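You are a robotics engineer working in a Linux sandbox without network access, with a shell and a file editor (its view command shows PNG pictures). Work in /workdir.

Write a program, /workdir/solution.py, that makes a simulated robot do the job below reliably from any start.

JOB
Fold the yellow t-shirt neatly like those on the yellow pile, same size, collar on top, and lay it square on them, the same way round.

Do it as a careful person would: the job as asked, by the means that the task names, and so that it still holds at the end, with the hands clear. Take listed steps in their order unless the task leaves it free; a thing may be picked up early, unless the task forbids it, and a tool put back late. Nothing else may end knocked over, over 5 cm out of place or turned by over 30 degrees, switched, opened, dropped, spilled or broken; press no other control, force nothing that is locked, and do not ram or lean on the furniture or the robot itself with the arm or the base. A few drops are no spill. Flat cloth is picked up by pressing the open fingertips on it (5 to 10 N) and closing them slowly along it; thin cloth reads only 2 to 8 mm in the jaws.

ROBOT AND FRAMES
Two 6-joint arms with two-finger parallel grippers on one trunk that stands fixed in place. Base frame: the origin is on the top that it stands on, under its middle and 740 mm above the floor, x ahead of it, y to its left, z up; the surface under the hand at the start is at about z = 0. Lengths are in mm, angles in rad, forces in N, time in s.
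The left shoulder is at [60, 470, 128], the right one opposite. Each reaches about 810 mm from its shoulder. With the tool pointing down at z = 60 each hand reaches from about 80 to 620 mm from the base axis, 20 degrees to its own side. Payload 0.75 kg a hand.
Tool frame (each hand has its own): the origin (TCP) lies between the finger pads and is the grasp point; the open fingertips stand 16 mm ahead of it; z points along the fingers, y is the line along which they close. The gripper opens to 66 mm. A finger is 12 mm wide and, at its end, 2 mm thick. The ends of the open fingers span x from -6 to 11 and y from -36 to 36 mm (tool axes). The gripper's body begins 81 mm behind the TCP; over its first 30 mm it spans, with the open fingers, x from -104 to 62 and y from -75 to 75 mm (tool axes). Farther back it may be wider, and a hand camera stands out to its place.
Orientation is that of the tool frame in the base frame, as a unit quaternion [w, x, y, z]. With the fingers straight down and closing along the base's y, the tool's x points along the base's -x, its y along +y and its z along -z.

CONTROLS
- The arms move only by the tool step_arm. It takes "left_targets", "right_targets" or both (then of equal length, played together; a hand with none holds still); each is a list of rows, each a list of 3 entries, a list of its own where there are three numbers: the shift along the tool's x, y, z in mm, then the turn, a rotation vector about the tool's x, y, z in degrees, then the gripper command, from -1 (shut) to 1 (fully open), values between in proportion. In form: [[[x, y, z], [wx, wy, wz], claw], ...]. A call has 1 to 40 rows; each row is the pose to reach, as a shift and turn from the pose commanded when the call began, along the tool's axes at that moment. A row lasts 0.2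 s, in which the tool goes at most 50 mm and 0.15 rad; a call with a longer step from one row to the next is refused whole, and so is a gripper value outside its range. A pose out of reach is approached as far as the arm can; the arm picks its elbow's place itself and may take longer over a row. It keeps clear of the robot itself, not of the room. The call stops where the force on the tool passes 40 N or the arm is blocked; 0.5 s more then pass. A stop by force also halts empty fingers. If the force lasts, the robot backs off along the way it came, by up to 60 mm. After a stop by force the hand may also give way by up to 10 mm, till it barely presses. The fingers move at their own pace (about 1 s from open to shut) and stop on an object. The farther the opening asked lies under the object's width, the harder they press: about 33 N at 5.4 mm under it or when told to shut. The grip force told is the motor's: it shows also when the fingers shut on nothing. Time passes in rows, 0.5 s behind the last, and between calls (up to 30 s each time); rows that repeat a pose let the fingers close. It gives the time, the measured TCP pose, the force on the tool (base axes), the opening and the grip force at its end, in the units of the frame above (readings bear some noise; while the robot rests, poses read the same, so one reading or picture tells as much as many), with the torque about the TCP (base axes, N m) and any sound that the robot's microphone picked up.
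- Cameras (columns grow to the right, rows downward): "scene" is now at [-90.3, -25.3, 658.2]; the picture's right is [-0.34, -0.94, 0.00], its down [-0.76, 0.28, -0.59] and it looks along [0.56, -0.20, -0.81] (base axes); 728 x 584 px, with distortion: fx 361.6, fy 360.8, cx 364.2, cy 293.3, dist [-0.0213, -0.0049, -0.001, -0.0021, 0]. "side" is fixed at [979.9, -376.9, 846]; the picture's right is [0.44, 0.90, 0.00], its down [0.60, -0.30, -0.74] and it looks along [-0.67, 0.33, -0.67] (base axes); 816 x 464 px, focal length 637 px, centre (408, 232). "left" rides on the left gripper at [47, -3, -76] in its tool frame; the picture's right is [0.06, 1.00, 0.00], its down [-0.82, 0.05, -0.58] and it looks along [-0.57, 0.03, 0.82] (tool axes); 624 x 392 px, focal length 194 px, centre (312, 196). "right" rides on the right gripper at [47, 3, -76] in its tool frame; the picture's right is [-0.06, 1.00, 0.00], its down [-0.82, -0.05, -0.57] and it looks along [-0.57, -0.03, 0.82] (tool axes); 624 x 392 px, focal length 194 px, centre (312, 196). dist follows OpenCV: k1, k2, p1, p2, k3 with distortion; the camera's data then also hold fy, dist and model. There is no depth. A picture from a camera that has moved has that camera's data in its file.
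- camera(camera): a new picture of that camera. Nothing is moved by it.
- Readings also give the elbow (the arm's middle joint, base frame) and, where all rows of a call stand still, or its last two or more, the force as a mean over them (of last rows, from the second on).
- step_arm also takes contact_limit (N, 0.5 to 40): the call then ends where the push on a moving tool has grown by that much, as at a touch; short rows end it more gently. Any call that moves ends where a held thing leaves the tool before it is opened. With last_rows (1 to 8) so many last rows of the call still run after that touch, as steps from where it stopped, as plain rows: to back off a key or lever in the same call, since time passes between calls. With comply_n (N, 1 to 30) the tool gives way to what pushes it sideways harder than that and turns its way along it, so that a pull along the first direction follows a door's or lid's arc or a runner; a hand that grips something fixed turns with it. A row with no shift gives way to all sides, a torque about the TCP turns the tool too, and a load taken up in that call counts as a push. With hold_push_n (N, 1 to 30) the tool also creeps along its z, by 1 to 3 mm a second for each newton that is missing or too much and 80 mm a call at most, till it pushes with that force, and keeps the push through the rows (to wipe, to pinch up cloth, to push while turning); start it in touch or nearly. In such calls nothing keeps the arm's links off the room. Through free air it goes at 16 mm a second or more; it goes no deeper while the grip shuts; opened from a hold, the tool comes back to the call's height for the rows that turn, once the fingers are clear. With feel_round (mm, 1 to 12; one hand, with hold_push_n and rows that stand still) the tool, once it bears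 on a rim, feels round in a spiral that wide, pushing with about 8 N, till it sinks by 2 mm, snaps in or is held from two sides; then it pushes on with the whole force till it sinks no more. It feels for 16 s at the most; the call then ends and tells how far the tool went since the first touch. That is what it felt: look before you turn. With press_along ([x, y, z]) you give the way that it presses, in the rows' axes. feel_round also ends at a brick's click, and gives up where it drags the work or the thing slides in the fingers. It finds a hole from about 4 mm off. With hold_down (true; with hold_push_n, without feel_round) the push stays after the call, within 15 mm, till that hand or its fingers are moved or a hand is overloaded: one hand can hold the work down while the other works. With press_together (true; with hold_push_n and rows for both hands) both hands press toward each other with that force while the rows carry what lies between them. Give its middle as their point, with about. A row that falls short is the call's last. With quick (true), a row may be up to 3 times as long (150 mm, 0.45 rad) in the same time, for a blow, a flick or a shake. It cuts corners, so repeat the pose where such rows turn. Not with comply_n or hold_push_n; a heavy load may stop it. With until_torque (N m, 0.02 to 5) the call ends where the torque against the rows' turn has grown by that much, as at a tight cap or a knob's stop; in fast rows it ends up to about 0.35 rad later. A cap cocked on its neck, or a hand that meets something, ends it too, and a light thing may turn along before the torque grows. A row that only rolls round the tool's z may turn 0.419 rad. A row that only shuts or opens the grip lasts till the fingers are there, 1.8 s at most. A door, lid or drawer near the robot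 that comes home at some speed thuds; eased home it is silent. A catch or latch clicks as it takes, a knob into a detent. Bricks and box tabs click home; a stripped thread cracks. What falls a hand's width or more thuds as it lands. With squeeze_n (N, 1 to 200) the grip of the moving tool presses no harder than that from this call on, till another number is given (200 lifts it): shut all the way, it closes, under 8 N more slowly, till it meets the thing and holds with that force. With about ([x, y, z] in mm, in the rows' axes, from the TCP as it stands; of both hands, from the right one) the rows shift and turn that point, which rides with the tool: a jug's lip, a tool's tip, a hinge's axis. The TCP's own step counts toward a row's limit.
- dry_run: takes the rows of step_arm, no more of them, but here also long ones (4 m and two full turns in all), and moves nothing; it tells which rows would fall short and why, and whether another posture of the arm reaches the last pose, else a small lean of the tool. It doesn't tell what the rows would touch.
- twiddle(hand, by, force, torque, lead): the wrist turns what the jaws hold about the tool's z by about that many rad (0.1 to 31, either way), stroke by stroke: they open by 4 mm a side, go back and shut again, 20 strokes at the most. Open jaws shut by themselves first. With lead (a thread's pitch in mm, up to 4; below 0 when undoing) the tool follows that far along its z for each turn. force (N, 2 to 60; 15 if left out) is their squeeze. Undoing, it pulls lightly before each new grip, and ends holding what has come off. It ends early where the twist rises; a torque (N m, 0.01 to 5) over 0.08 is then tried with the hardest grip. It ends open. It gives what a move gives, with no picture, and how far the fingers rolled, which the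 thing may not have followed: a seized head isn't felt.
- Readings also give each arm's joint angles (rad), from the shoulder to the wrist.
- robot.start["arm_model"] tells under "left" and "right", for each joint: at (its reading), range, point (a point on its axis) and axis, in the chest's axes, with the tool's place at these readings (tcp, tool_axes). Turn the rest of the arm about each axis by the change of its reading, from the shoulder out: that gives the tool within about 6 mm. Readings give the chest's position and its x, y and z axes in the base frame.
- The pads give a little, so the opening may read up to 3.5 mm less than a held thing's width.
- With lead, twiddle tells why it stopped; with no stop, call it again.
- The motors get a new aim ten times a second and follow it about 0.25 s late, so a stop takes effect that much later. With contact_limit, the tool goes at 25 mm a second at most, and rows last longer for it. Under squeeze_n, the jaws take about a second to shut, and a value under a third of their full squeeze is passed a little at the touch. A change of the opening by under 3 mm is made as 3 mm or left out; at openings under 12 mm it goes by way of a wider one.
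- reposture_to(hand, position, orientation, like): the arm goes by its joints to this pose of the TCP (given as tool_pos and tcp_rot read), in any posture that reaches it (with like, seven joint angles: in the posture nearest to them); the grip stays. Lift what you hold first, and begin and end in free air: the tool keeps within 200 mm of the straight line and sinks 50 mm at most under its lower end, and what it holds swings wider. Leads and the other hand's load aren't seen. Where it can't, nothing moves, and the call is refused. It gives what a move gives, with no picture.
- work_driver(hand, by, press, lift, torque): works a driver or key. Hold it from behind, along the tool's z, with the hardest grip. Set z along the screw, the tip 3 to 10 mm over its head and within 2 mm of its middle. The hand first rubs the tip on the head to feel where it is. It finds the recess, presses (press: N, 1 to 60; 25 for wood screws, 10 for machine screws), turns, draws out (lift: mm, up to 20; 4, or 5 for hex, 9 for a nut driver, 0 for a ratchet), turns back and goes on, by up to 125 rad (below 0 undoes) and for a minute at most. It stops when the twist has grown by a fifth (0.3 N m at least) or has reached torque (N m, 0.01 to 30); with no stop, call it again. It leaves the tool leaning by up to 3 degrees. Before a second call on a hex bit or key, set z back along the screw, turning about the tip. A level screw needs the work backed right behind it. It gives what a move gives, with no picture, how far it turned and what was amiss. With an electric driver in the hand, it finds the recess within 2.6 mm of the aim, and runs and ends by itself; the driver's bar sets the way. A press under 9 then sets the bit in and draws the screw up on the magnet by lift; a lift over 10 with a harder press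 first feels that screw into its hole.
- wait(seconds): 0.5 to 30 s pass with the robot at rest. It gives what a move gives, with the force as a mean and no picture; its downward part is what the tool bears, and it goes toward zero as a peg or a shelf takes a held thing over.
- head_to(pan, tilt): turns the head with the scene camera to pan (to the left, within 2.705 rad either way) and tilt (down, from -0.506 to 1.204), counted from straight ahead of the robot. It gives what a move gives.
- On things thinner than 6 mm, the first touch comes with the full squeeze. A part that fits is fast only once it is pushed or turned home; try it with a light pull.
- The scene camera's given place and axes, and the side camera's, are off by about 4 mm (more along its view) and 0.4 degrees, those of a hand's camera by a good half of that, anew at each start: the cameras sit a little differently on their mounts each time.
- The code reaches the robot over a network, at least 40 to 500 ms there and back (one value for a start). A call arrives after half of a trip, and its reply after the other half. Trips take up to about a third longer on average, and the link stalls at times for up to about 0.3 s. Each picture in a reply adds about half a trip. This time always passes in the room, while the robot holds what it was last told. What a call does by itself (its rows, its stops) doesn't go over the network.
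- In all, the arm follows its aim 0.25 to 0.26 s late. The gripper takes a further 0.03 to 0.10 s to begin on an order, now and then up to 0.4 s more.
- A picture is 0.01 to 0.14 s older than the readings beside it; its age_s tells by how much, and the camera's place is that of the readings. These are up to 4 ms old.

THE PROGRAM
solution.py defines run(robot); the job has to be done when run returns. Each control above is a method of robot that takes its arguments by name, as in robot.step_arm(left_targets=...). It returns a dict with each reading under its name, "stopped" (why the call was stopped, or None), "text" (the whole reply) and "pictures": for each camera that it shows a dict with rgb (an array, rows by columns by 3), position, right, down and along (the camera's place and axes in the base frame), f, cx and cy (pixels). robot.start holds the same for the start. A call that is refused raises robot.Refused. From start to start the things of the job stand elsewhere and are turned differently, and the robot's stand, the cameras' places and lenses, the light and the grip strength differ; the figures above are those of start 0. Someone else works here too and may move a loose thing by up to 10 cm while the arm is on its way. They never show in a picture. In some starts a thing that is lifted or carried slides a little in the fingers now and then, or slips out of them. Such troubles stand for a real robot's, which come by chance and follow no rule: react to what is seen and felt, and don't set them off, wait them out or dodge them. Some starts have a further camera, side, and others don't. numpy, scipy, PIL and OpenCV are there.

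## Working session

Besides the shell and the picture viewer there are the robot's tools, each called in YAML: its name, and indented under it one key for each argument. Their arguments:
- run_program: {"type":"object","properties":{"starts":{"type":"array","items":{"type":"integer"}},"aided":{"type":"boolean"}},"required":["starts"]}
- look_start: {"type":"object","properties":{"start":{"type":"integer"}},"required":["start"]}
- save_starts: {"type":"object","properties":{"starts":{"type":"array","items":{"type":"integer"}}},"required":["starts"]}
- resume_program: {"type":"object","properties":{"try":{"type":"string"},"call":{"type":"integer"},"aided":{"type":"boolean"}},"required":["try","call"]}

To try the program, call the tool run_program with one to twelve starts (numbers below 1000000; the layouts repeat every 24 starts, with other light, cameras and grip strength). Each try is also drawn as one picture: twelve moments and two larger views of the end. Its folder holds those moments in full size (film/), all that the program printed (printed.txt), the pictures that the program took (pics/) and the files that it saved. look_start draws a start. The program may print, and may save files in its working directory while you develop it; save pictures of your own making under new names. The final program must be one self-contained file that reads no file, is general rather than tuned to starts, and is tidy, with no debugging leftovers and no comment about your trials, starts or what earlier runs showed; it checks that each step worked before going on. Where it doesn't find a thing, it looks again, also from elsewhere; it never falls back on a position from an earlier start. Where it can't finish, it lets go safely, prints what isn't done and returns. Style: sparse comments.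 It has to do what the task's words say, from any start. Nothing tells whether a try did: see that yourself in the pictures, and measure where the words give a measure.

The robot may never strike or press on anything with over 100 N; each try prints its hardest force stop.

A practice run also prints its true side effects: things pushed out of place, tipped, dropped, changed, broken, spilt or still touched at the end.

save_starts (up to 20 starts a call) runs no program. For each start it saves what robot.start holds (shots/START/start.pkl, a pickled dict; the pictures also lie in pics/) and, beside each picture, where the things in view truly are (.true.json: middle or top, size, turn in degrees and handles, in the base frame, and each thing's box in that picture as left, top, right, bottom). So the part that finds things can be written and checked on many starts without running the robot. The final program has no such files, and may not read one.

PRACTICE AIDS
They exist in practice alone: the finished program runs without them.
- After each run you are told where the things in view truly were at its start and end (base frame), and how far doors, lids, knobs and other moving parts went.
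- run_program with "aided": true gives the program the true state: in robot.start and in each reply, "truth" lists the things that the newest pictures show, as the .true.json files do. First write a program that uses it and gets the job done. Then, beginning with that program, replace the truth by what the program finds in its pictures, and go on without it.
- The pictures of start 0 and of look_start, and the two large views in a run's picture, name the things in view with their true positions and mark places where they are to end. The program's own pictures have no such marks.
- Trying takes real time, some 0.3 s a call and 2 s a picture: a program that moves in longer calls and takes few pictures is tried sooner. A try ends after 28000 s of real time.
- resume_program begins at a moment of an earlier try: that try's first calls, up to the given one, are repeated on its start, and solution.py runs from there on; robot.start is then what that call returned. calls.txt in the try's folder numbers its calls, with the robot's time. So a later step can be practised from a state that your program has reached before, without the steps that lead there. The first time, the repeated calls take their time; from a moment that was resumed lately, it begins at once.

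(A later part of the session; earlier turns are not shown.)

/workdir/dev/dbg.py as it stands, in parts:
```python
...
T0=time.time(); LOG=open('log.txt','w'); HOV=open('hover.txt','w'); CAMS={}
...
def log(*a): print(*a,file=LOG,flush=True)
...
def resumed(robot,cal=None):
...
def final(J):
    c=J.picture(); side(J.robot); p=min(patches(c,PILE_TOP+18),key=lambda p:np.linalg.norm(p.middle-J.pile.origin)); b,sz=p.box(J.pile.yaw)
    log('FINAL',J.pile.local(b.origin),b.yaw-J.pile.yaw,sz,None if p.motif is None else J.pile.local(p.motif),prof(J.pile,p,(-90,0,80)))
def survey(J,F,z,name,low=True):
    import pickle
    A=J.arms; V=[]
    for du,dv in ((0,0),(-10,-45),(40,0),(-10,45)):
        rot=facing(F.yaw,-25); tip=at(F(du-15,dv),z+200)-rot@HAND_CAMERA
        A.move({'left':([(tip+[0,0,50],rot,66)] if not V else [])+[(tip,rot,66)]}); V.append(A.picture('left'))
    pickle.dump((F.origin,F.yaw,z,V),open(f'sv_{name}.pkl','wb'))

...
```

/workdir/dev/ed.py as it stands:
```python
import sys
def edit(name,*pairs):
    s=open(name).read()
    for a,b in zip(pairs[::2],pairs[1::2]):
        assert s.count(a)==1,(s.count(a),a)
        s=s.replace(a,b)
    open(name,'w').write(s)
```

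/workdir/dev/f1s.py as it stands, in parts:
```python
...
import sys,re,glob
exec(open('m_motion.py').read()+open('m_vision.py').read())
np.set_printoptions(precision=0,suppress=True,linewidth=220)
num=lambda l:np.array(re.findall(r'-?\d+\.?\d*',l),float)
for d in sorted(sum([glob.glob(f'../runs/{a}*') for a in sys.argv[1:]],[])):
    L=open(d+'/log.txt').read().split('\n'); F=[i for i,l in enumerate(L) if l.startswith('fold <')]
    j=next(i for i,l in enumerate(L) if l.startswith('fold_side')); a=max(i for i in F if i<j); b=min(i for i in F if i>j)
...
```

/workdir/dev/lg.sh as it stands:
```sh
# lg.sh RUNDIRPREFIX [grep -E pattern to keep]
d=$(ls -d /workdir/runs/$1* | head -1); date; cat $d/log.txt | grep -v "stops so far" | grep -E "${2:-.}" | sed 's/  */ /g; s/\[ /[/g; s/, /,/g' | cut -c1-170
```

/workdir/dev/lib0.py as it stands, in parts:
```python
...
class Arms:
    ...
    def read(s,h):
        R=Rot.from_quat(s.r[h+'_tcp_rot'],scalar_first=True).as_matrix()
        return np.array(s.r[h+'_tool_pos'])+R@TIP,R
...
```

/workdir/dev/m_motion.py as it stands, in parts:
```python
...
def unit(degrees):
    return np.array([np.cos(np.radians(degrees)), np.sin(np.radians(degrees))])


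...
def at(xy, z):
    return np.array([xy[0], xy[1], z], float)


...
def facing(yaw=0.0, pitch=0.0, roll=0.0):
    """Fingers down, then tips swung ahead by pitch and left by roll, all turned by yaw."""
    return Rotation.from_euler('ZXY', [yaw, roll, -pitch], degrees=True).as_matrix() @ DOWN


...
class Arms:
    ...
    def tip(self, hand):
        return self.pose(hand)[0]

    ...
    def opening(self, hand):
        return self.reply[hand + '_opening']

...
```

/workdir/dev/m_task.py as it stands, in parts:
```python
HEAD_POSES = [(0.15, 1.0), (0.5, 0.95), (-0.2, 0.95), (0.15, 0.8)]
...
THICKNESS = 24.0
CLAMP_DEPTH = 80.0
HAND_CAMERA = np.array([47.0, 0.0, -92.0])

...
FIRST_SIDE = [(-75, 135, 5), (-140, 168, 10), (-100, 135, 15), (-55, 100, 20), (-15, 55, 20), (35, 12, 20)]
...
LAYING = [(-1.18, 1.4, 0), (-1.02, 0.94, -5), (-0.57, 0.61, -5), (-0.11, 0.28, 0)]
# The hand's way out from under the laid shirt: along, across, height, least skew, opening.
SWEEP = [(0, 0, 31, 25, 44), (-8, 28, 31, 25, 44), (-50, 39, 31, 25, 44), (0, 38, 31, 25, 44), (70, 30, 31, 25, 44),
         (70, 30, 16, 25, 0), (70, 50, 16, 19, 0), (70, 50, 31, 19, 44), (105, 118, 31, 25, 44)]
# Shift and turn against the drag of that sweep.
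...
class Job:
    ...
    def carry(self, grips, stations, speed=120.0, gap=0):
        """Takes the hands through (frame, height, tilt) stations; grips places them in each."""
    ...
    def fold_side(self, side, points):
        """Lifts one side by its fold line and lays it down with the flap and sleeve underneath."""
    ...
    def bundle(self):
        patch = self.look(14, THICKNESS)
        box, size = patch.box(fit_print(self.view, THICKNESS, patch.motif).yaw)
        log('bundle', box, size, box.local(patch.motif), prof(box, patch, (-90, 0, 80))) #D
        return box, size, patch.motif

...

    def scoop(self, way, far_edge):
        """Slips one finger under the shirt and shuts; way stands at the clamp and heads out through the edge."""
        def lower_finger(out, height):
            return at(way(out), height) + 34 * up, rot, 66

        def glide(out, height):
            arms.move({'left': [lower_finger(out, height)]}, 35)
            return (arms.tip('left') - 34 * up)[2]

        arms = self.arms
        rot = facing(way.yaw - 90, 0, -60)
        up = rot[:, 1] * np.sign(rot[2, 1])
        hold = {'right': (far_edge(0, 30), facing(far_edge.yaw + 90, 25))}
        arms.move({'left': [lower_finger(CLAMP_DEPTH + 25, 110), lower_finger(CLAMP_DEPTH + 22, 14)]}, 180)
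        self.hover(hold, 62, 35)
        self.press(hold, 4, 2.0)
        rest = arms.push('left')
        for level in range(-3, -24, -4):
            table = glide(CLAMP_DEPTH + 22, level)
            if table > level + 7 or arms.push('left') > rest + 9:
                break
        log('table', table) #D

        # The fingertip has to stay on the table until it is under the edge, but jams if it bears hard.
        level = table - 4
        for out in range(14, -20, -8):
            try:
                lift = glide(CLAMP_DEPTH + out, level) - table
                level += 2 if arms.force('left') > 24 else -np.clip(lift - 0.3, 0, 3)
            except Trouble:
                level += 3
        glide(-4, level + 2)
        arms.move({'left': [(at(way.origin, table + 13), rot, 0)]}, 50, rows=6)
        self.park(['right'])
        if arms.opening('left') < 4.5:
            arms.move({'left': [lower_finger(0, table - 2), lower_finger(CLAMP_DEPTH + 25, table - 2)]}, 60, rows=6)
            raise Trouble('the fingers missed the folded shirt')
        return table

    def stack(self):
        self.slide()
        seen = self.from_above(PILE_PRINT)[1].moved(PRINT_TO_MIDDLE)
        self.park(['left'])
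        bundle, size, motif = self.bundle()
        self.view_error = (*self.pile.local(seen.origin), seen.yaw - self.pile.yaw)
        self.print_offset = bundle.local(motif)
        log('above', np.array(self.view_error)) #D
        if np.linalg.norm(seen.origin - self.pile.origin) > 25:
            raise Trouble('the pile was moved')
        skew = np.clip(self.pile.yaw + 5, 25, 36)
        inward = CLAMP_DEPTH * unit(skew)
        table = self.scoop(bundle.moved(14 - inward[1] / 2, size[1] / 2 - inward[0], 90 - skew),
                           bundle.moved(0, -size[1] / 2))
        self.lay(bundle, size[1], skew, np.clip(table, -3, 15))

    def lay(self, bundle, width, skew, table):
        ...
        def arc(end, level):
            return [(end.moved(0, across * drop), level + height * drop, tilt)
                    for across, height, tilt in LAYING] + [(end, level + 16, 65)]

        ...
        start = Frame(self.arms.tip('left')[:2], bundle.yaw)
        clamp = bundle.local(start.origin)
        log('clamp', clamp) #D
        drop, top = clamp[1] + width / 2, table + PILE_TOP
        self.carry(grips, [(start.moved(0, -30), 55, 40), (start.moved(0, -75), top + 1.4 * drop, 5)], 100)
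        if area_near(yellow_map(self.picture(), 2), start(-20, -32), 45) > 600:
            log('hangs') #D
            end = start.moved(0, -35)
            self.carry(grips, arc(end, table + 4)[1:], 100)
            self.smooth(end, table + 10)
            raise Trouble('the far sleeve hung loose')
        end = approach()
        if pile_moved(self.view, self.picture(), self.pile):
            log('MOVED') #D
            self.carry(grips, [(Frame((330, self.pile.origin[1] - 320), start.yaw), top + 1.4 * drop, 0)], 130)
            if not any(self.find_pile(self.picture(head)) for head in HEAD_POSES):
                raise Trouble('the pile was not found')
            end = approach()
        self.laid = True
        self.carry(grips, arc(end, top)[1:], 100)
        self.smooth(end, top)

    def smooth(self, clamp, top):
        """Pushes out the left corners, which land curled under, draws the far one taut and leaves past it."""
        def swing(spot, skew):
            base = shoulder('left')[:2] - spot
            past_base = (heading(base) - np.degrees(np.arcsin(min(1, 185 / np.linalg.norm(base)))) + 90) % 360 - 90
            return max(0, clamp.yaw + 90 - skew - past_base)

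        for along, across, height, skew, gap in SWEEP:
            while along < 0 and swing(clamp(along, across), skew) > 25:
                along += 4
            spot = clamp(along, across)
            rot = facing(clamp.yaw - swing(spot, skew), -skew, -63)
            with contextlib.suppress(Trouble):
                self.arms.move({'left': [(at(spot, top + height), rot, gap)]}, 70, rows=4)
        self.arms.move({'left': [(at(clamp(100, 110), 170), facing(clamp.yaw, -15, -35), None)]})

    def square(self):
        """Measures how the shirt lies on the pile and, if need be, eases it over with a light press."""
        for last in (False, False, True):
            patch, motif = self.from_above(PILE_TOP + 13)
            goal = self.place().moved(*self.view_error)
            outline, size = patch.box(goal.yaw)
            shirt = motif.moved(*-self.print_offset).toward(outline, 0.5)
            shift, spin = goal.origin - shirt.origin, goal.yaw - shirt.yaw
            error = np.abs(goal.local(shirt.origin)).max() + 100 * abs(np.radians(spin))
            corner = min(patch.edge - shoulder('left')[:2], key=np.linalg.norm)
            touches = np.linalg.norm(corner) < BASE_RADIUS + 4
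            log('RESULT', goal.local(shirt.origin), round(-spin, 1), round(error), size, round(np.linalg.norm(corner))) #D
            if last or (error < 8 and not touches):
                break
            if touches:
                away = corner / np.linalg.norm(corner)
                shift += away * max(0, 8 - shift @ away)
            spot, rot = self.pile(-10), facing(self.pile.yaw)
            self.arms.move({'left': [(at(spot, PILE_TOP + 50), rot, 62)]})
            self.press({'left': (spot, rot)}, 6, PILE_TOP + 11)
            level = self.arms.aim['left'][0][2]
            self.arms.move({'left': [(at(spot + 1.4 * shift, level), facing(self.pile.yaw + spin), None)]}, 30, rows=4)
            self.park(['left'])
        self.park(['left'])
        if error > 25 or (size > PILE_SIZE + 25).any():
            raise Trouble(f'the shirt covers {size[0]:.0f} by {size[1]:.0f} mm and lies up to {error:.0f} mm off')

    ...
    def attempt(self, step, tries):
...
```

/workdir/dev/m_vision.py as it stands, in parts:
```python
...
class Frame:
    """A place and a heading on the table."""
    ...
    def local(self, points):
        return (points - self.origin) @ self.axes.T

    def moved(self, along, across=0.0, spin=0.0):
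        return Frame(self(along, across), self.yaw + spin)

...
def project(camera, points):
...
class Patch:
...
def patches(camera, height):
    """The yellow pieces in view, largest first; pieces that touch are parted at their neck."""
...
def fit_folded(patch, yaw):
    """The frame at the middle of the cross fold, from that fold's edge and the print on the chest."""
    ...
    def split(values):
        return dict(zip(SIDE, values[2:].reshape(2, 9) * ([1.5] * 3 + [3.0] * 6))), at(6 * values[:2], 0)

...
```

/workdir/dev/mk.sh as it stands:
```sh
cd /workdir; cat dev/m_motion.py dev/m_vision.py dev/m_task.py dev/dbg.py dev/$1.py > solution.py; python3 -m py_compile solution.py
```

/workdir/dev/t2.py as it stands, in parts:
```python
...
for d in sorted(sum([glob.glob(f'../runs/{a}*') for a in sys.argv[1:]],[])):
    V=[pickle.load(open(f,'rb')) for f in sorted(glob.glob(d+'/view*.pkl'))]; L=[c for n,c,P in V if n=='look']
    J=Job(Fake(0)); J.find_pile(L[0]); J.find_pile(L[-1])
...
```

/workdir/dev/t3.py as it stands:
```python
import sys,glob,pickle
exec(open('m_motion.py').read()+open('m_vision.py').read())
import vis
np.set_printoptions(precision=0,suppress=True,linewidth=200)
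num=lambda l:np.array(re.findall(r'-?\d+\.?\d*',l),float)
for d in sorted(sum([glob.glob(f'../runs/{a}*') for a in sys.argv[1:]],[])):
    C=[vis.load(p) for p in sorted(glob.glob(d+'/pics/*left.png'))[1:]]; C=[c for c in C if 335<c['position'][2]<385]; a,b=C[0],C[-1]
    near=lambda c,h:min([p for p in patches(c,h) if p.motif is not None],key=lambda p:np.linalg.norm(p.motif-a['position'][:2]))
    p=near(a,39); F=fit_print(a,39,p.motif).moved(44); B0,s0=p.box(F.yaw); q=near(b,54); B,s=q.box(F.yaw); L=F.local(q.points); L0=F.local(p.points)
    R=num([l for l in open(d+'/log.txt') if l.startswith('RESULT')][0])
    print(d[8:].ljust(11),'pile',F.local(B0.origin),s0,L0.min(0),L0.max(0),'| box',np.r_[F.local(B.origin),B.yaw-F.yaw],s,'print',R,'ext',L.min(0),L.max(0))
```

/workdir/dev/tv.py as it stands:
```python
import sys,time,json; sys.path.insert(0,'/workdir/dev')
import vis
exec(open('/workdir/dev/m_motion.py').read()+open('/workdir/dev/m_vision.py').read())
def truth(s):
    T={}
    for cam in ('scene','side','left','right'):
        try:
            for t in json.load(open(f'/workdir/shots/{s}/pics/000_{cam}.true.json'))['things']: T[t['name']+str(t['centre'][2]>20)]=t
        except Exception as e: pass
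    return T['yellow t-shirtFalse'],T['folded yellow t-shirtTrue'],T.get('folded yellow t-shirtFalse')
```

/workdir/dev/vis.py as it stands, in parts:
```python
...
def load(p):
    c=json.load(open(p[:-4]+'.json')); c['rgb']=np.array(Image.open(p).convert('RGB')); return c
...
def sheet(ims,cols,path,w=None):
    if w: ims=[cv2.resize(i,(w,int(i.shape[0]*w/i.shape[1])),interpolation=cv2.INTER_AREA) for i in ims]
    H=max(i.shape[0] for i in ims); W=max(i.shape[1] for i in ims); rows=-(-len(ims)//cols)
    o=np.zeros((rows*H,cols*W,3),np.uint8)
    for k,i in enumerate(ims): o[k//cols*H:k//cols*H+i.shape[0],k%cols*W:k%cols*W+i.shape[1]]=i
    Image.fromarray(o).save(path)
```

View /workdir/tmp/a.png

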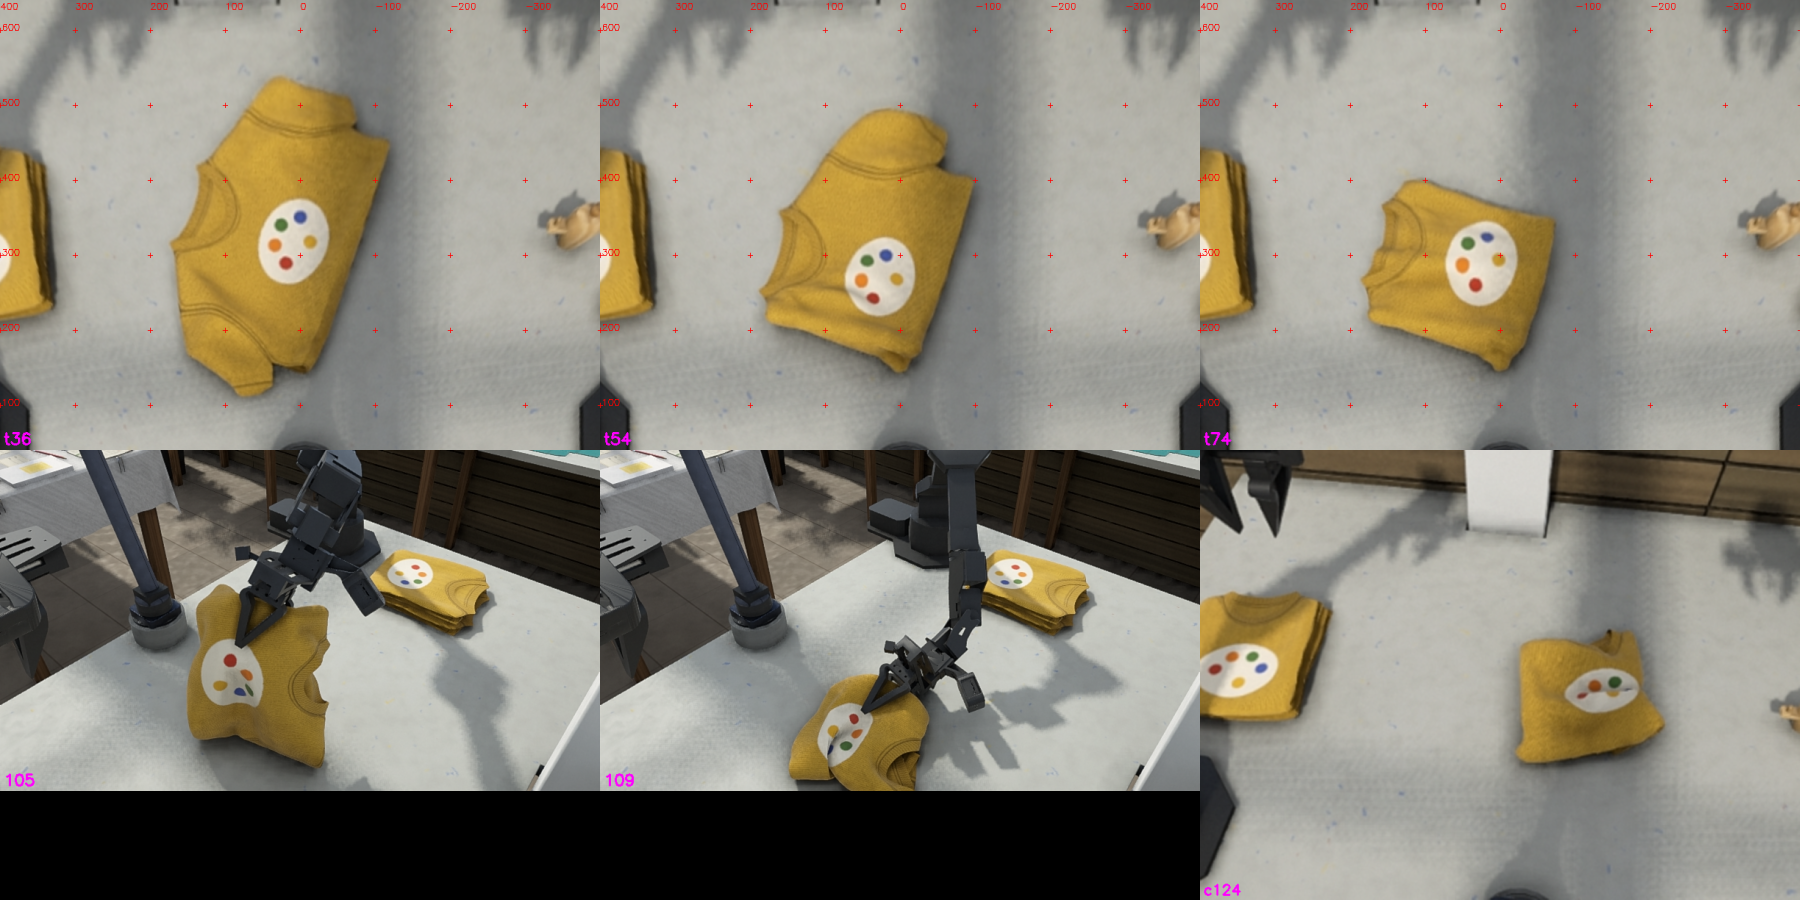

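```bash
cd /workdir/dev; cat > hg.py <<'E'
# right sleeve tip relative to the clamp: on the table before scoop, clamped, hanging
import sys,re,glob
exec(open('m_motion.py').read()+open('m_vision.py').read())
np.set_printoptions(precision=0,suppress=True,linewidth=220)
num=lambda l:np.array(re.findall(r'-?\d+\.?\d*',l),float)
for d in sorted(sum([glob.glob(f'../runs/{a}*') for a in sys.argv[1:]],[])):
    L=open(d+'/log.txt').read().split('\n')
    c=next((i for i,l in enumerate(L) if l.startswith('clamp')),None)
    if c is None: continue
    b=max(i for i,l in enumerate(L[:c]) if l.startswith('bundle')); n=num(L[b]); B=Frame(n[:2],n[2]); cl=num(L[c])
    P=num([l for l in L[:c] if l.startswith('pile')][-1])
    Tb=lambda k:[num(l)[:18].reshape(-1,3) for l in L[:k] if l.strip().startswith('T [')][-1]
    lay=[i for i,l in enumerate(L) if l.startswith('lay')]
    h=num(L[lay[0]].split('|')[1]); T0,T1,T2=Tb(b),Tb(c),Tb(lay[0]+2); tip=h[:3]+h[3:6]
    r=lambda p:np.r_[B.local(p[:2])-B.local(tip[:2]),p[2]-tip[2]]
    print(d[8:].replace('start','').ljust(7),'sk',int(np.clip(P[2]+5,25,36)),'W',int(n[4]),'pr',int(n[6]),'cl',cl,'slv',B.local(T0[2,:2])-cl,B.local(T1[2,:2])-cl,'push',B.local(T1[5,:2])-B.local(T0[5,:2]),'hang',r(T2[2]),'hem',r(T2[1]),'op',h[9])
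E
python3 hg.py 041 042 043 049 | sed 's/\. / /g; s/\.\]/]/g; s/  */ /g; s/\[ /[/g'
```

```text
041_0 sk 25 W 186 pr 1 cl [-6 19] slv [44 18] [33 2] push [-4 -8] hang [32 19 -2] hem [58 33 -84] op 7.9
041_1 sk 25 W 181 pr 2 cl [-5 19] slv [38 15] [35 5] push [0 -3] hang [27 25 -5] hem [66 21 -64] op 8.6
041_11 sk 25 W 190 pr -1 cl [-6 22] slv [34 22] [26 9] push [-3 -4] hang [29 13 9] hem [65 39 -68] op 8.1
041_29 sk 31 W 183 pr 0 cl [-12 24] slv [39 14] [27 1] push [-2 -5] hang [19 21 -17] hem [70 35 -75] op 7.7
041_3 sk 25 W 192 pr -2 cl [-7 24] slv [49 9] [41 -0] push [-3 -7] hang [31 27 -13] hem [47 40 -81] op 8.0
041_4 sk 25 W 191 pr -3 cl [-7 23] slv [35 4] [25 -7] push [-1 -5] hang [8 18 -25] hem [45 38 -65] op 8.7
041_7 sk 25 W 195 pr 2 cl [-7 25] slv [53 -2] [46 -5] push [-2 -5] hang [44 49 -213] hem [57 -9 -167] op 7.6
041_8 sk 30 W 184 pr 1 cl [-11 22] slv [45 16] [35 6] push [-3 -7] hang [34 21 -4] hem [83 39 -81] op 8.0
042_24 sk 25 W 170 pr -1 cl [-2 8] slv [40 28] [36 17] push [1 -4] hang [32 26 11] hem [63 35 -41] op 8.5
042_25 sk 25 W 169 pr -1 cl [-1 10] slv [44 45] [42 27] push [2 -2] hang [32 44 11] hem [54 38 -62] op 8.0
042_26 sk 28 W 176 pr 1 cl [-4 16] slv [44 20] [32 5] push [-3 -5] hang [24 25 -3] hem [74 19 -63] op 8.1
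042_27 sk 25 W 164 pr 0 cl [-2 9] slv [28 36] [27 27] push [4 2] hang [16 37 16] hem [53 51 -44] op 8.5
042_28 sk 25 W 166 pr -2 cl [-2 10] slv [37 28] [35 16] push [3 1] hang [28 33 9] hem [51 41 -50] op 8.5
042_30 sk 25 W 181 pr -9 cl [-1 17] slv [33 32] [29 16] push [0 -3] hang [23 28 11] hem [44 44 -62] op 8.1
042_31 sk 25 W 176 pr -6 cl [-2 13] slv [21 39] [13 16] push [-1 -7] hang [12 16 10] hem [59 25 -68] op 8.5
042_32 sk 30 W 174 pr 0 cl [-6 15] slv [35 8] [27 -8] push [-4 -6] hang [27 10 -4] hem [65 4 -52] op 8.3
042_33 sk 25 W 174 pr -3 cl [-3 11] slv [25 28] [20 20] push [-3 -4] hang [24 14 23] hem [83 21 -29] op 9.4
042_34 sk 25 W 179 pr -5 cl [-4 12] slv [35 41] [30 21] push [-2 -6] hang [28 19 22] hem [60 38 -52] op 8.2
042_35 sk 25 W 165 pr 4 cl [-4 5] slv [40 29] [37 15] push [-1 -3] hang [37 19 10] hem [78 31 -40] op 8.6
042_5 sk 31 W 164 pr -3 cl [-8 11] slv [36 27] [29 7] push [-1 -6] hang [24 27 -5] hem [35 49 -64] op 8.5
043_24 sk 25 W 172 pr 0 cl [-5 10] slv [54 42] [46 23] push [-1 -7] hang [42 33 12] hem [63 42 -59] op 8.6
043_25 sk 25 W 187 pr -10 cl [-5 20] slv [37 22] [37 13] push [1 -1] hang [35 30 6] hem [36 45 -76] op 7.8
043_26 sk 28 W 169 pr 2 cl [-10 11] slv [36 22] [26 1] push [-1 -5] hang [22 21 2] hem [50 43 -54] op 8.4
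043_27 sk 25 W 182 pr -6 cl [-5 17] slv [42 16] [32 6] push [-3 -4] hang [25 26 -9] hem [51 39 -86] op 7.6
043_28 sk 25 W 178 pr 0 cl [-5 16] slv [43 32] [38 13] push [-2 -8] hang [35 32 5] hem [41 34 -75] op 7.8
043_29 sk 31 W 168 pr 2 cl [-10 13] slv [35 16] [33 4] push [1 -3] hang [25 23 -15] hem [42 40 -86] op 7.7
043_30 sk 25 W 181 pr -4 cl [-4 18] slv [39 19] [33 8] push [1 -1] hang [28 21 -1] hem [40 41 -75] op 8.3
043_32 sk 30 W 186 pr -7 cl [-8 20] slv [44 16] [36 4] push [-3 -8] hang [36 22 -3] hem [53 47 -82] op 7.6
043_33 sk 25 W 168 pr -3 cl [-7 7] slv [45 41] [35 22] push [-2 -4] hang [37 23 23] hem [70 34 -33] op 8.3
043_34 sk 25 W 175 pr -3 cl [-7 10] slv [39 46] [29 19] push [-3 -9] hang [26 18 18] hem [64 38 -51] op 8.2
043_35 sk 25 W 184 pr -4 cl [-7 15] slv [46 21] [36 6] push [-2 -4] hang [33 22 -4] hem [75 39 -50] op 8.2
043_7 sk 25 W 179 pr -3 cl [-8 14] slv [44 35] [38 13] push [-4 -10] hang [35 22 12] hem [65 -7 -91] op 7.9
049_48 sk 25 W 180 pr -3 cl [-4 12] slv [40 35] [30 9] push [-2 -9] hang [31 19 7] hem [70 34 -57] op 8.2
049_49 sk 25 W 182 pr -2 cl [-6 16] slv [43 32] [32 9] push [-4 -8] hang [27 25 2] hem [45 27 -71] op 8.0
049_50 sk 28 W 186 pr 0 cl [-9 21] slv [21 23] [6 -3] push [-7 -12] hang [5 5 -4] hem [52 24 -83] op 8.1
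049_51 sk 25 W 178 pr 0 cl [-6 14] slv [44 21] [37 13] push [-2 -4] hang [29 33 -6] hem [53 41 -67] op 8.3
049_52 sk 25 W 173 pr -1 cl [-4 13] slv [34 38] [41 20] push [3 -1] hang [30 36 3] hem [32 35 -73] op 7.8
049_53 sk 30 W 186 pr -1 cl [-10 22] slv [53 10] [45 5] push [-2 -5] hang [22 36 -23] hem [61 46 -81] op 8.0
049_54 sk 25 W 178 pr -3 cl [-4 16] slv [44 31] [45 21] push [1 -1] hang [37 38 8] hem [37 39 -72] op 7.8
049_55 sk 25 W 180 pr -3 cl [-5 14] slv [44 36] [32 7] push [-1 -9] hang [31 18 4] hem [51 39 -70] op 8.5
049_56 sk 30 W 183 pr -6 cl [-10 20] slv [37 26] [29 0] push [-0 -5] hang [32 14 1] hem [69 50 -67] op 8.4
049_57 sk 25 W 191 pr -13 cl [-3 20] slv [35 17] [31 8] push [1 -4] hang [32 18 4] hem [76 36 -66] op 6.8
049_58 sk 25 W 182 pr -3 cl [-8 12] slv [41 -11] [38 -16] push [-3 -3] hang [38 10 -13] hem [68 44 -76] op 7.9
049_59 sk 25 W 194 pr -14 cl [-5 22] slv [45 16] [39 5] push [-2 -9] hang [42 47 -179] hem [91 28 -201] op 6.1
```

```bash
cd /workdir/dev; cat h1.py; grep "^seen" ../runs/049_start59/log.txt ../runs/049_start57/log.txt; sed -n 62,80p ../runs/049_start59/calls.txt | cut -c1-100
```

```text
def run(robot):
    J=resumed(robot,([0.3,-0.3,0.6,0.2,1.2,0.3],[-1.8,1,-1.4,3.5,2.8,-0.9],[6.4,2])); A=J.arms
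    J.pile=Frame((237.5,301.9),-9.9); B=Frame((311.8,-79.6),17.6); rot=facing(-7.4,0,-60); J.head=HEAD_POSES[0]
    assume(J,'left',(np.array([298,-74,28.]),rot,0),(np.array([300,-53,14.]),rot,0))
    CAMS.update(lay=['scene'])
    try: J.lay(B,195.9,25,1.)
    except Trouble: J.let_go()
    J.attempt(J.stack,1); J.inspect(); final(J)
../runs/049_start59/log.txt:seen 6 {'left': array([ 0.7, -0.2,  0.3, -1.7,  0. , -1.3]), 'right': array([ 0.4,  0.4, -0.1, -2.4,  0.2, -1.1])} [-5.2 -2.2  0. ]
../runs/049_start57/log.txt:seen 6 {'left': array([-1.3,  1.4, -1. ,  3.5, -0.3, -3.8]), 'right': array([ 0.2,  0.4, -0.3, -2.1,  0.1,  0.9])} [ 7.9 -5.9  0. ]
62 113.5 s camera
63 117.5 s step_arm
64 117.7 s camera
65 119.4 s step_arm
66 123.0 s step_arm
67 126.1 s step_arm
68 126.3 s camera
69 129.0 s step_arm
70 129.2 s camera
71 131.3 s step_arm
72 131.5 s camera
73 135.0 s step_arm
74 139.8 s step_arm
75 139.9 s camera
76 142.3 s step_arm
77 143.6 s step_arm
78 144.4 s step_arm
79 145.5 s step_arm
80 146.8 s step_arm
```

```bash
cd /workdir/dev; python3 - <<'E'
from ed import edit
edit('m_task.py',
"CLAMP_DEPTH = 80.0\n","FINGER_LENGTH = 92.0\n",
"""# The hand's way out from under the laid shirt: along, across, height, least skew, opening.
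SWEEP = [(0, 0, 31, 25, 44), (-8, 28, 31, 25, 44), (-50, 39, 31, 25, 44), (0, 38, 31, 25, 44), (70, 30, 31, 25, 44),
         (70, 30, 16, 25, 0), (70, 50, 16, 19, 0), (70, 50, 31, 19, 44), (105, 118, 31, 25, 44)]""",
"""# The hand's way out from under the laid shirt's left edge: along, across, height, least skew, opening.
SWEEP = [(0, -75, 31, 25, 44), (-8, -47, 31, 25, 44), (-50, -36, 31, 25, 44), (0, -37, 31, 25, 44),
         (70, -45, 31, 25, 44), (70, -45, 16, 25, 0), (70, -25, 16, 19, 0), (70, -25, 31, 19, 44), (105, 43, 31, 25, 44)]""",
"def scoop(self, way, far_edge):","def scoop(self, way, depth, far_edge):",
"lower_finger(CLAMP_DEPTH + 25, 110), lower_finger(CLAMP_DEPTH + 22, 14)","lower_finger(depth + 25, 110), lower_finger(depth + 22, 14)",
"glide(CLAMP_DEPTH + 22, level)","glide(depth + 22, level)",
"glide(CLAMP_DEPTH + out, level)","glide(depth + out, level)",
"lower_finger(CLAMP_DEPTH + 25, table - 2)","lower_finger(depth + 25, table - 2)",
"""        inward = CLAMP_DEPTH * unit(skew)
        table = self.scoop(bundle.moved(14 - inward[1] / 2, size[1] / 2 - inward[0], 90 - skew),
""","""        # The fingers go in far enough to catch the right sleeve as well.
        depth = min(max(72, size[1] / 2 - 15) / unit(skew)[0], FINGER_LENGTH)
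        inward = depth * unit(skew)
        table = self.scoop(bundle.moved(14 - inward[1] / 2, size[1] / 2 - inward[0], 90 - skew), depth,
""",
"""            self.carry(grips, arc(end, table + 4)[1:], 100)
            self.smooth(end, table + 10)""","""            self.carry(grips, arc(end, table + 14)[1:], 100)
            self.smooth(end.moved(0, width - drop), table + 14)""",
"self.smooth(end, top)","self.smooth(end.moved(0, width - drop), top)",
"def smooth(self, clamp, top):","def smooth(self, edge, top):",
"max(0, clamp.yaw + 90","max(0, edge.yaw + 90",
"swing(clamp(along, across), skew)","swing(edge(along, across), skew)",
"spot = clamp(along, across)","spot = edge(along, across)",
"facing(clamp.yaw - swing","facing(edge.yaw - swing",
"at(clamp(100, 110), 170), facing(clamp.yaw,","at(edge(100, 35), 170), facing(edge.yaw,",
"error < 8 and","error < 11 and")
E
cat > h3.py <<'E'
def run(robot):
    J=resumed(robot,([0.7,-0.2,0.3,-1.7,0.,-1.3],[0.4,0.4,-0.1,-2.4,0.2,-1.1],[-5.2,-2.2])); J.head=HEAD_POSES[0]
    CAMS.update(lay=['side'],scoop=['side'])
    try: J.attempt(J.stack,2); J.square()
    except Trouble as t: print(t)
    final(J); survey(J,J.pile,75,'end')
E
python3 k.py 0 | grep -v ^start; bash mk.sh h3
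```

```text
(no output)
```

resume_program:
  try: "049_start59"
  call: 67
  aided: true

```text
start 59: the program ran to its end; ended at 214 s after 58 calls; force stops 0; side effects: none; picture: runs/050_start59/film.png
truly, at the start (base frame, mm): yellow t-shirt middle [379.0, 15.0, 2.0], its own corners (two of the hem, then the upper outer ends) [[139.0, 169.0, 2.0], [157.0, -163.0, 2.0], [506.0, -230.0, 3.0], [481.0, 273.0, 3.0]], the middle of its top edge [582.0, 26.0, 2.0], 100% lying open; folded yellow t-shirt middle [326.0, 432.0, 31.0], turned -82.0 degrees; folded yellow t-shirt middle [339.0, 431.0, 10.0], turned -85.0 degrees; wooden chest middle [324.0, -355.0, 39.0], turned -90.0 degrees; wooden foot middle [239.0, -410.0, 17.0], turned -90.0 degrees
truly, at the end (base frame, mm): yellow t-shirt middle [318.0, 431.0, 53.0], its own corners (two of the hem, then the upper outer ends) [[374.0, 483.0, 43.0], [388.0, 404.0, 43.0], [356.0, 453.0, 43.0], [319.0, 437.0, 42.0]], the middle of its top edge [436.0, 437.0, 43.0], 31% lying open; folded yellow t-shirt middle [326.0, 433.0, 31.0], turned -82.0 degrees; folded yellow t-shirt middle [340.0, 431.0, 10.0], turned -85.0 degrees; wooden chest middle [324.0, -355.0, 39.0], turned -90.0 degrees; wooden foot middle [239.0, -410.0, 17.0], turned -90.0 degrees; wooden pelvis middle [325.0, -460.0, 27.0], turned -90.0 degrees; wooden foot middle [239.0, -470.0, 17.0], turned -90.0 degrees; figure plinth middle [295.0, -590.0, 15.0], turned -90.0 degrees
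```

```bash
cd /workdir/dev; python3 hg.py 050 | sed 's/\. / /g; s/\.\]/]/g; s/  */ /g; s/\[ /[/g'; python3 ph.py 050; bash lg.sh 050_start59 "^(RESULT|TROUB|hangs|lay|scoop)" | cut -c1-120; ls ../runs/050_start59/pics | grep png | tr '\n' ' '
```

```text
050_59 sk 25 W 195 pr -13 cl [-14 14] slv [55 22] [43 9] push [-3 -10] hang [39 31 -17] hem [52 49 -97] op 6.5
050_start59 W 195.0 R -84.0 slv [41. 37.] [30. 24.] cl [-14.  14.] land [-12, -25, 1] [-16, -24, 3] [-14, -17, 5] top 36.0 34.0
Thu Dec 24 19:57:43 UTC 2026
scoop t135.2 w736 | l [313 85 43] e[-9 3 3] F[2 0 5] op 66.0 0 
scoop t155.0 w941 | l [302 -10 14] e[-8 -4 8] F[5 -17 9] op 6.8 14 
lay t163.6 w1070 | l [317 -84 200] e[-6 2 -8] F[2 -2 -6] op 6.5 14 
lay t173.4 w1171 | l [300 440 59] e[-5 -1 0] F[-8 -6 4] op 6.5 14 
RESULT [-13.4 -16.8] 2.7 21 [217.1 201.6] 136
RESULT [-0.6 1.9] -0.5 3 [211.4 206.1] 151
088_scene.png 090_left.png 092_scene.png 094_side.png 097_scene.png 109_side.png 113_side.png 114_scene.png 116_scene.png 118_side.png 132_left.png 140_left.png 142_scene.png 143_side.png 145_left.png 147_left.png 149_left.png 151_left.png 
```

```bash
cd /workdir/dev; python3 - <<'E'
from vis import *
d='/workdir/runs/050_start59/pics/'
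def cr(n,b): 
    im=load(d+n+'.png')['rgb']; return cv2.resize(im[b[1]:b[3],b[0]:b[2]],(600,450),interpolation=cv2.INTER_CUBIC)
sheet([cr('109_side',(230,200,530,425)),cr('113_side',(160,130,560,430)),cr('118_side',(440,60,720,270)),cr('132_left',(180,20,440,215)),cr('140_left',(180,20,440,215)),cr('143_side',(490,110,710,275))],3,'/workdir/tmp/a.png')
E
```

```text
(no output)
```

View /workdir/tmp/a.png

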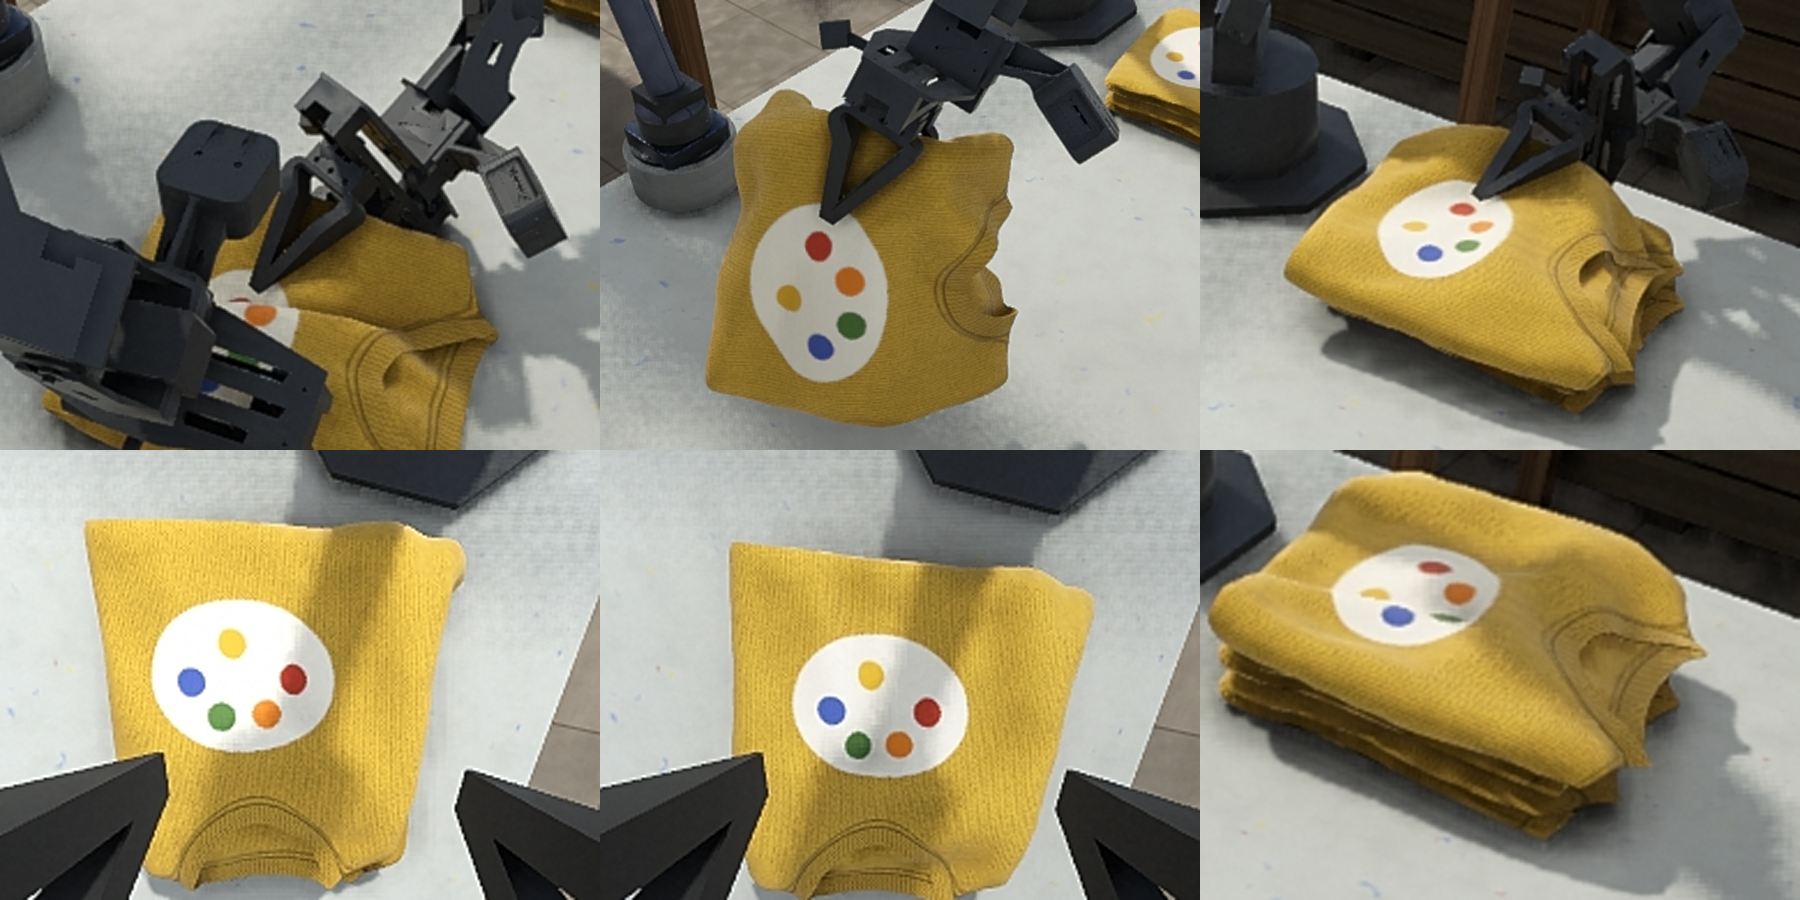

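```bash
cd /workdir/dev; cat > fv.py <<'E'
# views after hem / left / right fold in the fold's frame
import sys,glob,pickle
exec(open('m_motion.py').read()+open('m_vision.py').read())
import vis
rows=[[],[],[]]
for a in sys.argv[1:]:
    d=glob.glob(f'../runs/{a}')[0]; V=[pickle.load(open(p,'rb')) for p in sorted(glob.glob(d+'/view*.pkl'))]; V=[v[1] for v in V if v[0]=='look'][2:]
    got={}
    for c in V:
        p=min([p for p in patches(c,14) if p.motif is not None],key=lambda p:p.middle[1])
        try: F=fit_folded(p,70)
        except Trouble: continue
        L=F.local(p.points); k=int(L[:,1].max()<135)+int(L[:,1].min()>-135)
        if k in got: continue
        g=np.arange(250,-30,-1/1.); h=np.arange(230,-130,-1/1.); U,W=np.meshgrid(g,h,indexing='ij'); XY=F.origin+np.dstack([U,W])@F.axes
        im=cv2.remap(np.asarray(c['rgb']),project(c,np.dstack([XY,np.full(U.shape,14.)])).astype(np.float32),None,cv2.INTER_CUBIC)
        m=np.median(im[100:200,150:180,0]); im=np.clip((im/m)**2*150,0,255).astype(np.uint8)
        for v in (91,-91): cv2.line(im,(230-v,0),(230-v,280),(255,0,255),1)
        cv2.putText(im,a,(5,14),0,.5,(255,0,255),2); got[k]=im
    for k in range(3): rows[k].append(got[k])
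vis.sheet(sum(rows,[]),len(rows[0]),'/workdir/tmp/a.png')
E
python3 fv.py 043_start25 049_start57 049_start58 049_start59 049_start56; python3 t3.py 049 050 2>&1 | cut -c1-150
```

```text
049_start48 pile [-7. -2.] [204. 172.] [-111.  -90.] [102.  88.] | box [-3. -5.  0.] [215. 183.] print [ -1.  -3.   0.   4. 214. 181. 194.] ext [-116.
049_start49 pile [-6. -2.] [207. 174.] [-112.  -91.] [104.  88.] | box [-1. -8.  4.] [216. 186.] print [  0. -11.   1.  13. 215. 184. 190.] ext [-111.
049_start50 pile [-8. -3.] [204. 176.] [-112.  -93.] [100.  89.] | box [ -4. -12.   4.] [215. 196.] print [ -6. -19.   4.  25. 211. 191. 186.] ext [-1
049_start51 pile [-7. -2.] [206. 173.] [-112.  -91.] [102.  87.] | box [ 2.  0. -2.] [215. 185.] print [  6.   4.  -2.   9. 213. 182. 131.] ext [-108.
049_start52 pile [-7. -1.] [202. 171.] [-110.  -90.] [101.  87.] | box [-5. -2.  2.] [215. 172.] print [ -4.   0.   1.   5. 214. 172. 174.] ext [-116.
049_start53 pile [-8. -1.] [203. 173.] [-112.  -90.] [102.  89.] | box [-0.  0. -2.] [212. 193.] print [  1.   1.  -2.   5. 211. 192. 155.] ext [-112.
049_start54 pile [-6. -2.] [207. 174.] [-112.  -94.] [105.  90.] | box [ 1.  5. -3.] [219. 182.] print [  3.   6.  -4.  13. 214. 183. 153.] ext [-113.
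049_start55 pile [-6. -2.] [205. 171.] [-111.  -90.] [103.  87.] | box [ 0. -9. -2.] [214. 181.] print [ -6.  -8.   1.  10. 211. 183. 125.] ext [-108.
049_start56 pile [-7. -1.] [204. 170.] [-111.  -90.] [102.  87.] | box [-7.  2.  3.] [218. 184.] print [ -6.   3.   1.   7. 219. 182. 132.] ext [-126.
049_start57 pile [-7. -2.] [204. 172.] [-111.  -93.] [104.  86.] | box [-0. -7.  2.] [215. 210.] print [ -2.  -7.  -1.   9. 210. 206. 190.] ext [-109.
049_start58 pile [-7. -1.] [205. 173.] [-112.  -91.] [103.  88.] | box [ 2. -1. -4.] [217. 190.] print [  7.  -2.  -2.  11. 215. 187. 218.] ext [-110.
Traceback (most recent call last):
  File "/workdir/dev/t3.py", line 10, in <module>
    R=num([l for l in open(d+'/log.txt') if l.startswith('RESULT')][0])
          ~~~~~~~~~~~~~~~~~~~~~~~~~~~~~~~~~~~~~~~~~~~~~~~~~~~~~~~~~^^^
IndexError: list index out of range
```

View /workdir/tmp/a.png

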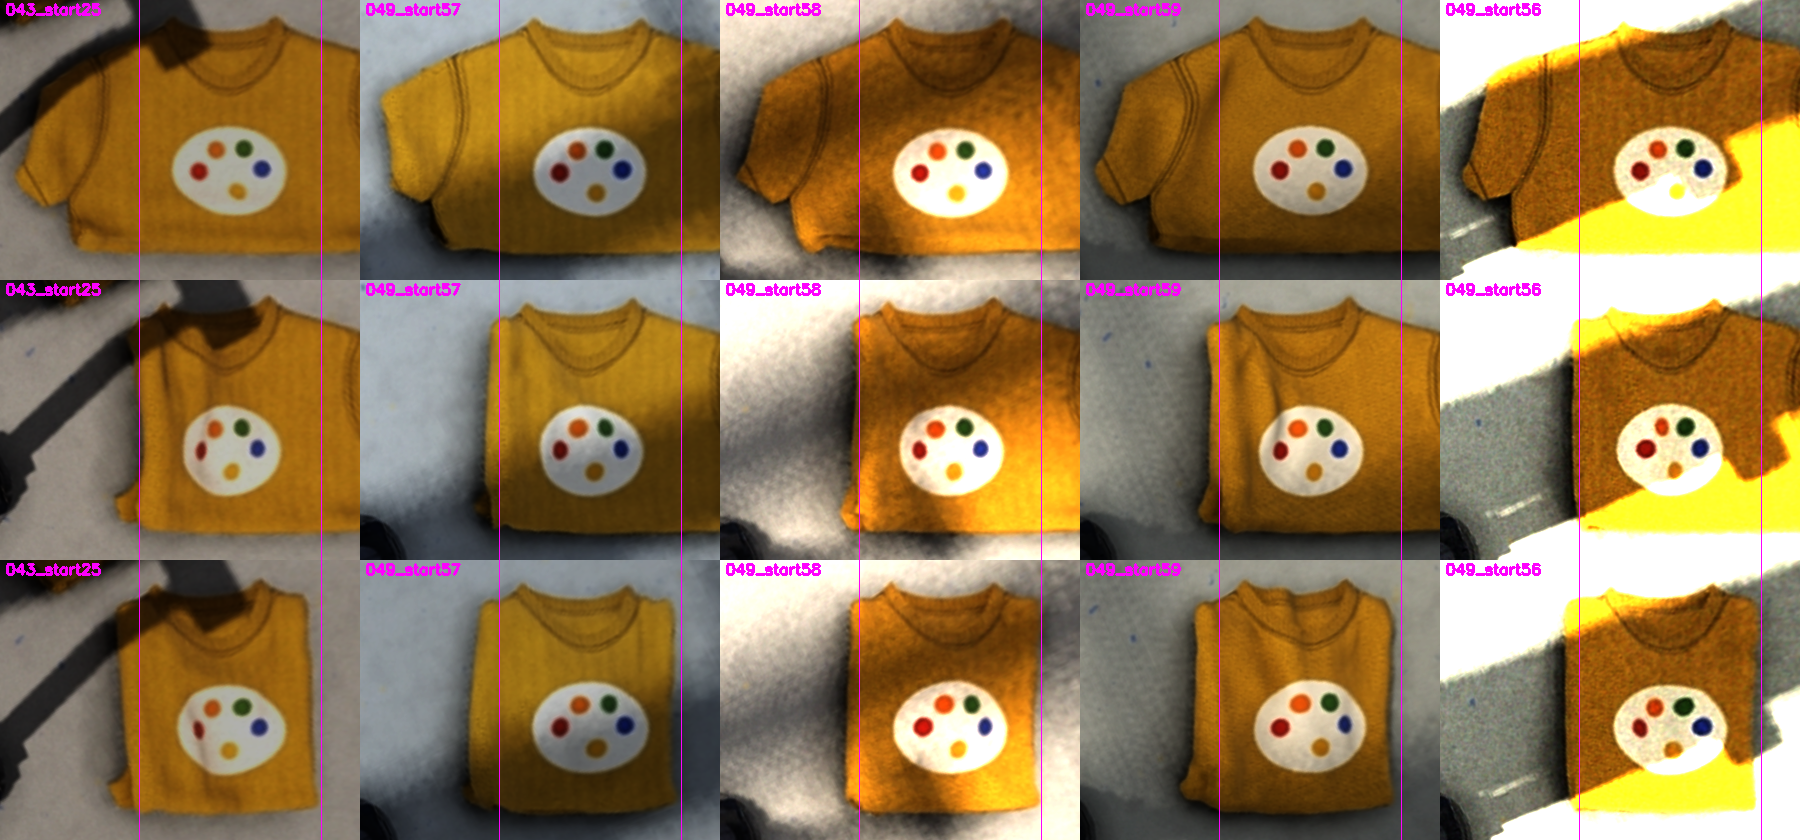

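```bash
cd /workdir/dev; sed -n 24,34p ../runs/049_start59/calls.txt | cut -c1-60; cat > h4.py <<'E'
def run(robot):
    J=resumed(robot,([0.7,-0.2,0.3,-1.7,0.,-1.3],[0.4,0.4,-0.1,-2.4,0.2,-1.1],[-5.2,-2.2])); J.head=HEAD_POSES[0]
    CAMS.update(fold_side=['scene','side'],pinch=['scene'])
    J.fold_side(1,FIRST_SIDE)
E
bash mk.sh h4; grep -n "^park" ../runs/049_start59/log.txt | head -4 | cut -c1-40
```

```text
24 44.6 s step_arm
25 46.4 s step_arm
26 47.7 s step_arm
27 49.4 s step_arm
28 55.9 s step_arm
29 56.1 s camera
30 56.8 s camera
31 60.5 s step_arm
32 60.6 s camera
33 62.2 s step_arm
34 63.3 s step_arm
1:park t2.3 w3 | l [290 300 290] e[ 1 -2
8:park t20.6 w34 | l [290 300 290] e[0 1
31:park t55.9 w365 | l [290 300 290] e[ 
58:park t82.0 w656 | l [290 300 290] e[-
```

resume_program:
  try: "049_start59"
  call: 28
  aided: true

```text
start 59: the program ran to its end; ended at 91 s after 32 calls; force stops 0; side effects: none; picture: runs/051_start59/film.png
truly, at the start (base frame, mm): yellow t-shirt middle [379.0, 15.0, 2.0], its own corners (two of the hem, then the upper outer ends) [[139.0, 169.0, 2.0], [157.0, -163.0, 2.0], [506.0, -230.0, 3.0], [481.0, 273.0, 3.0]], the middle of its top edge [582.0, 26.0, 2.0], 100% lying open; folded yellow t-shirt middle [326.0, 432.0, 31.0], turned -82.0 degrees; folded yellow t-shirt middle [339.0, 431.0, 10.0], turned -85.0 degrees; wooden chest middle [324.0, -355.0, 39.0], turned -90.0 degrees; wooden foot middle [239.0, -410.0, 17.0], turned -90.0 degrees
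truly, at the end (base frame, mm): yellow t-shirt middle [301.0, 37.0, 9.0], its own corners (two of the hem, then the upper outer ends) [[277.0, 133.0, 2.0], [459.0, 68.0, 2.0], [460.0, 3.0, 1.0], [308.0, 51.0, 1.0]], the middle of its top edge [321.0, 159.0, 2.0], 43% lying open; wooden chest middle [324.0, -355.0, 39.0], turned -90.0 degrees; folded yellow t-shirt middle [326.0, 432.0, 31.0], turned -82.0 degrees; wooden foot middle [239.0, -410.0, 17.0], turned -90.0 degrees; folded yellow t-shirt middle [339.0, 431.0, 10.0], turned -85.0 degrees; wooden pelvis middle [325.0, -460.0, 27.0], turned -90.0 degrees; wooden foot middle [239.0, -470.0, 17.0], turned -90.0 degrees; figure plinth middle [295.0, -590.0, 15.0], turned -90.0 degrees
```

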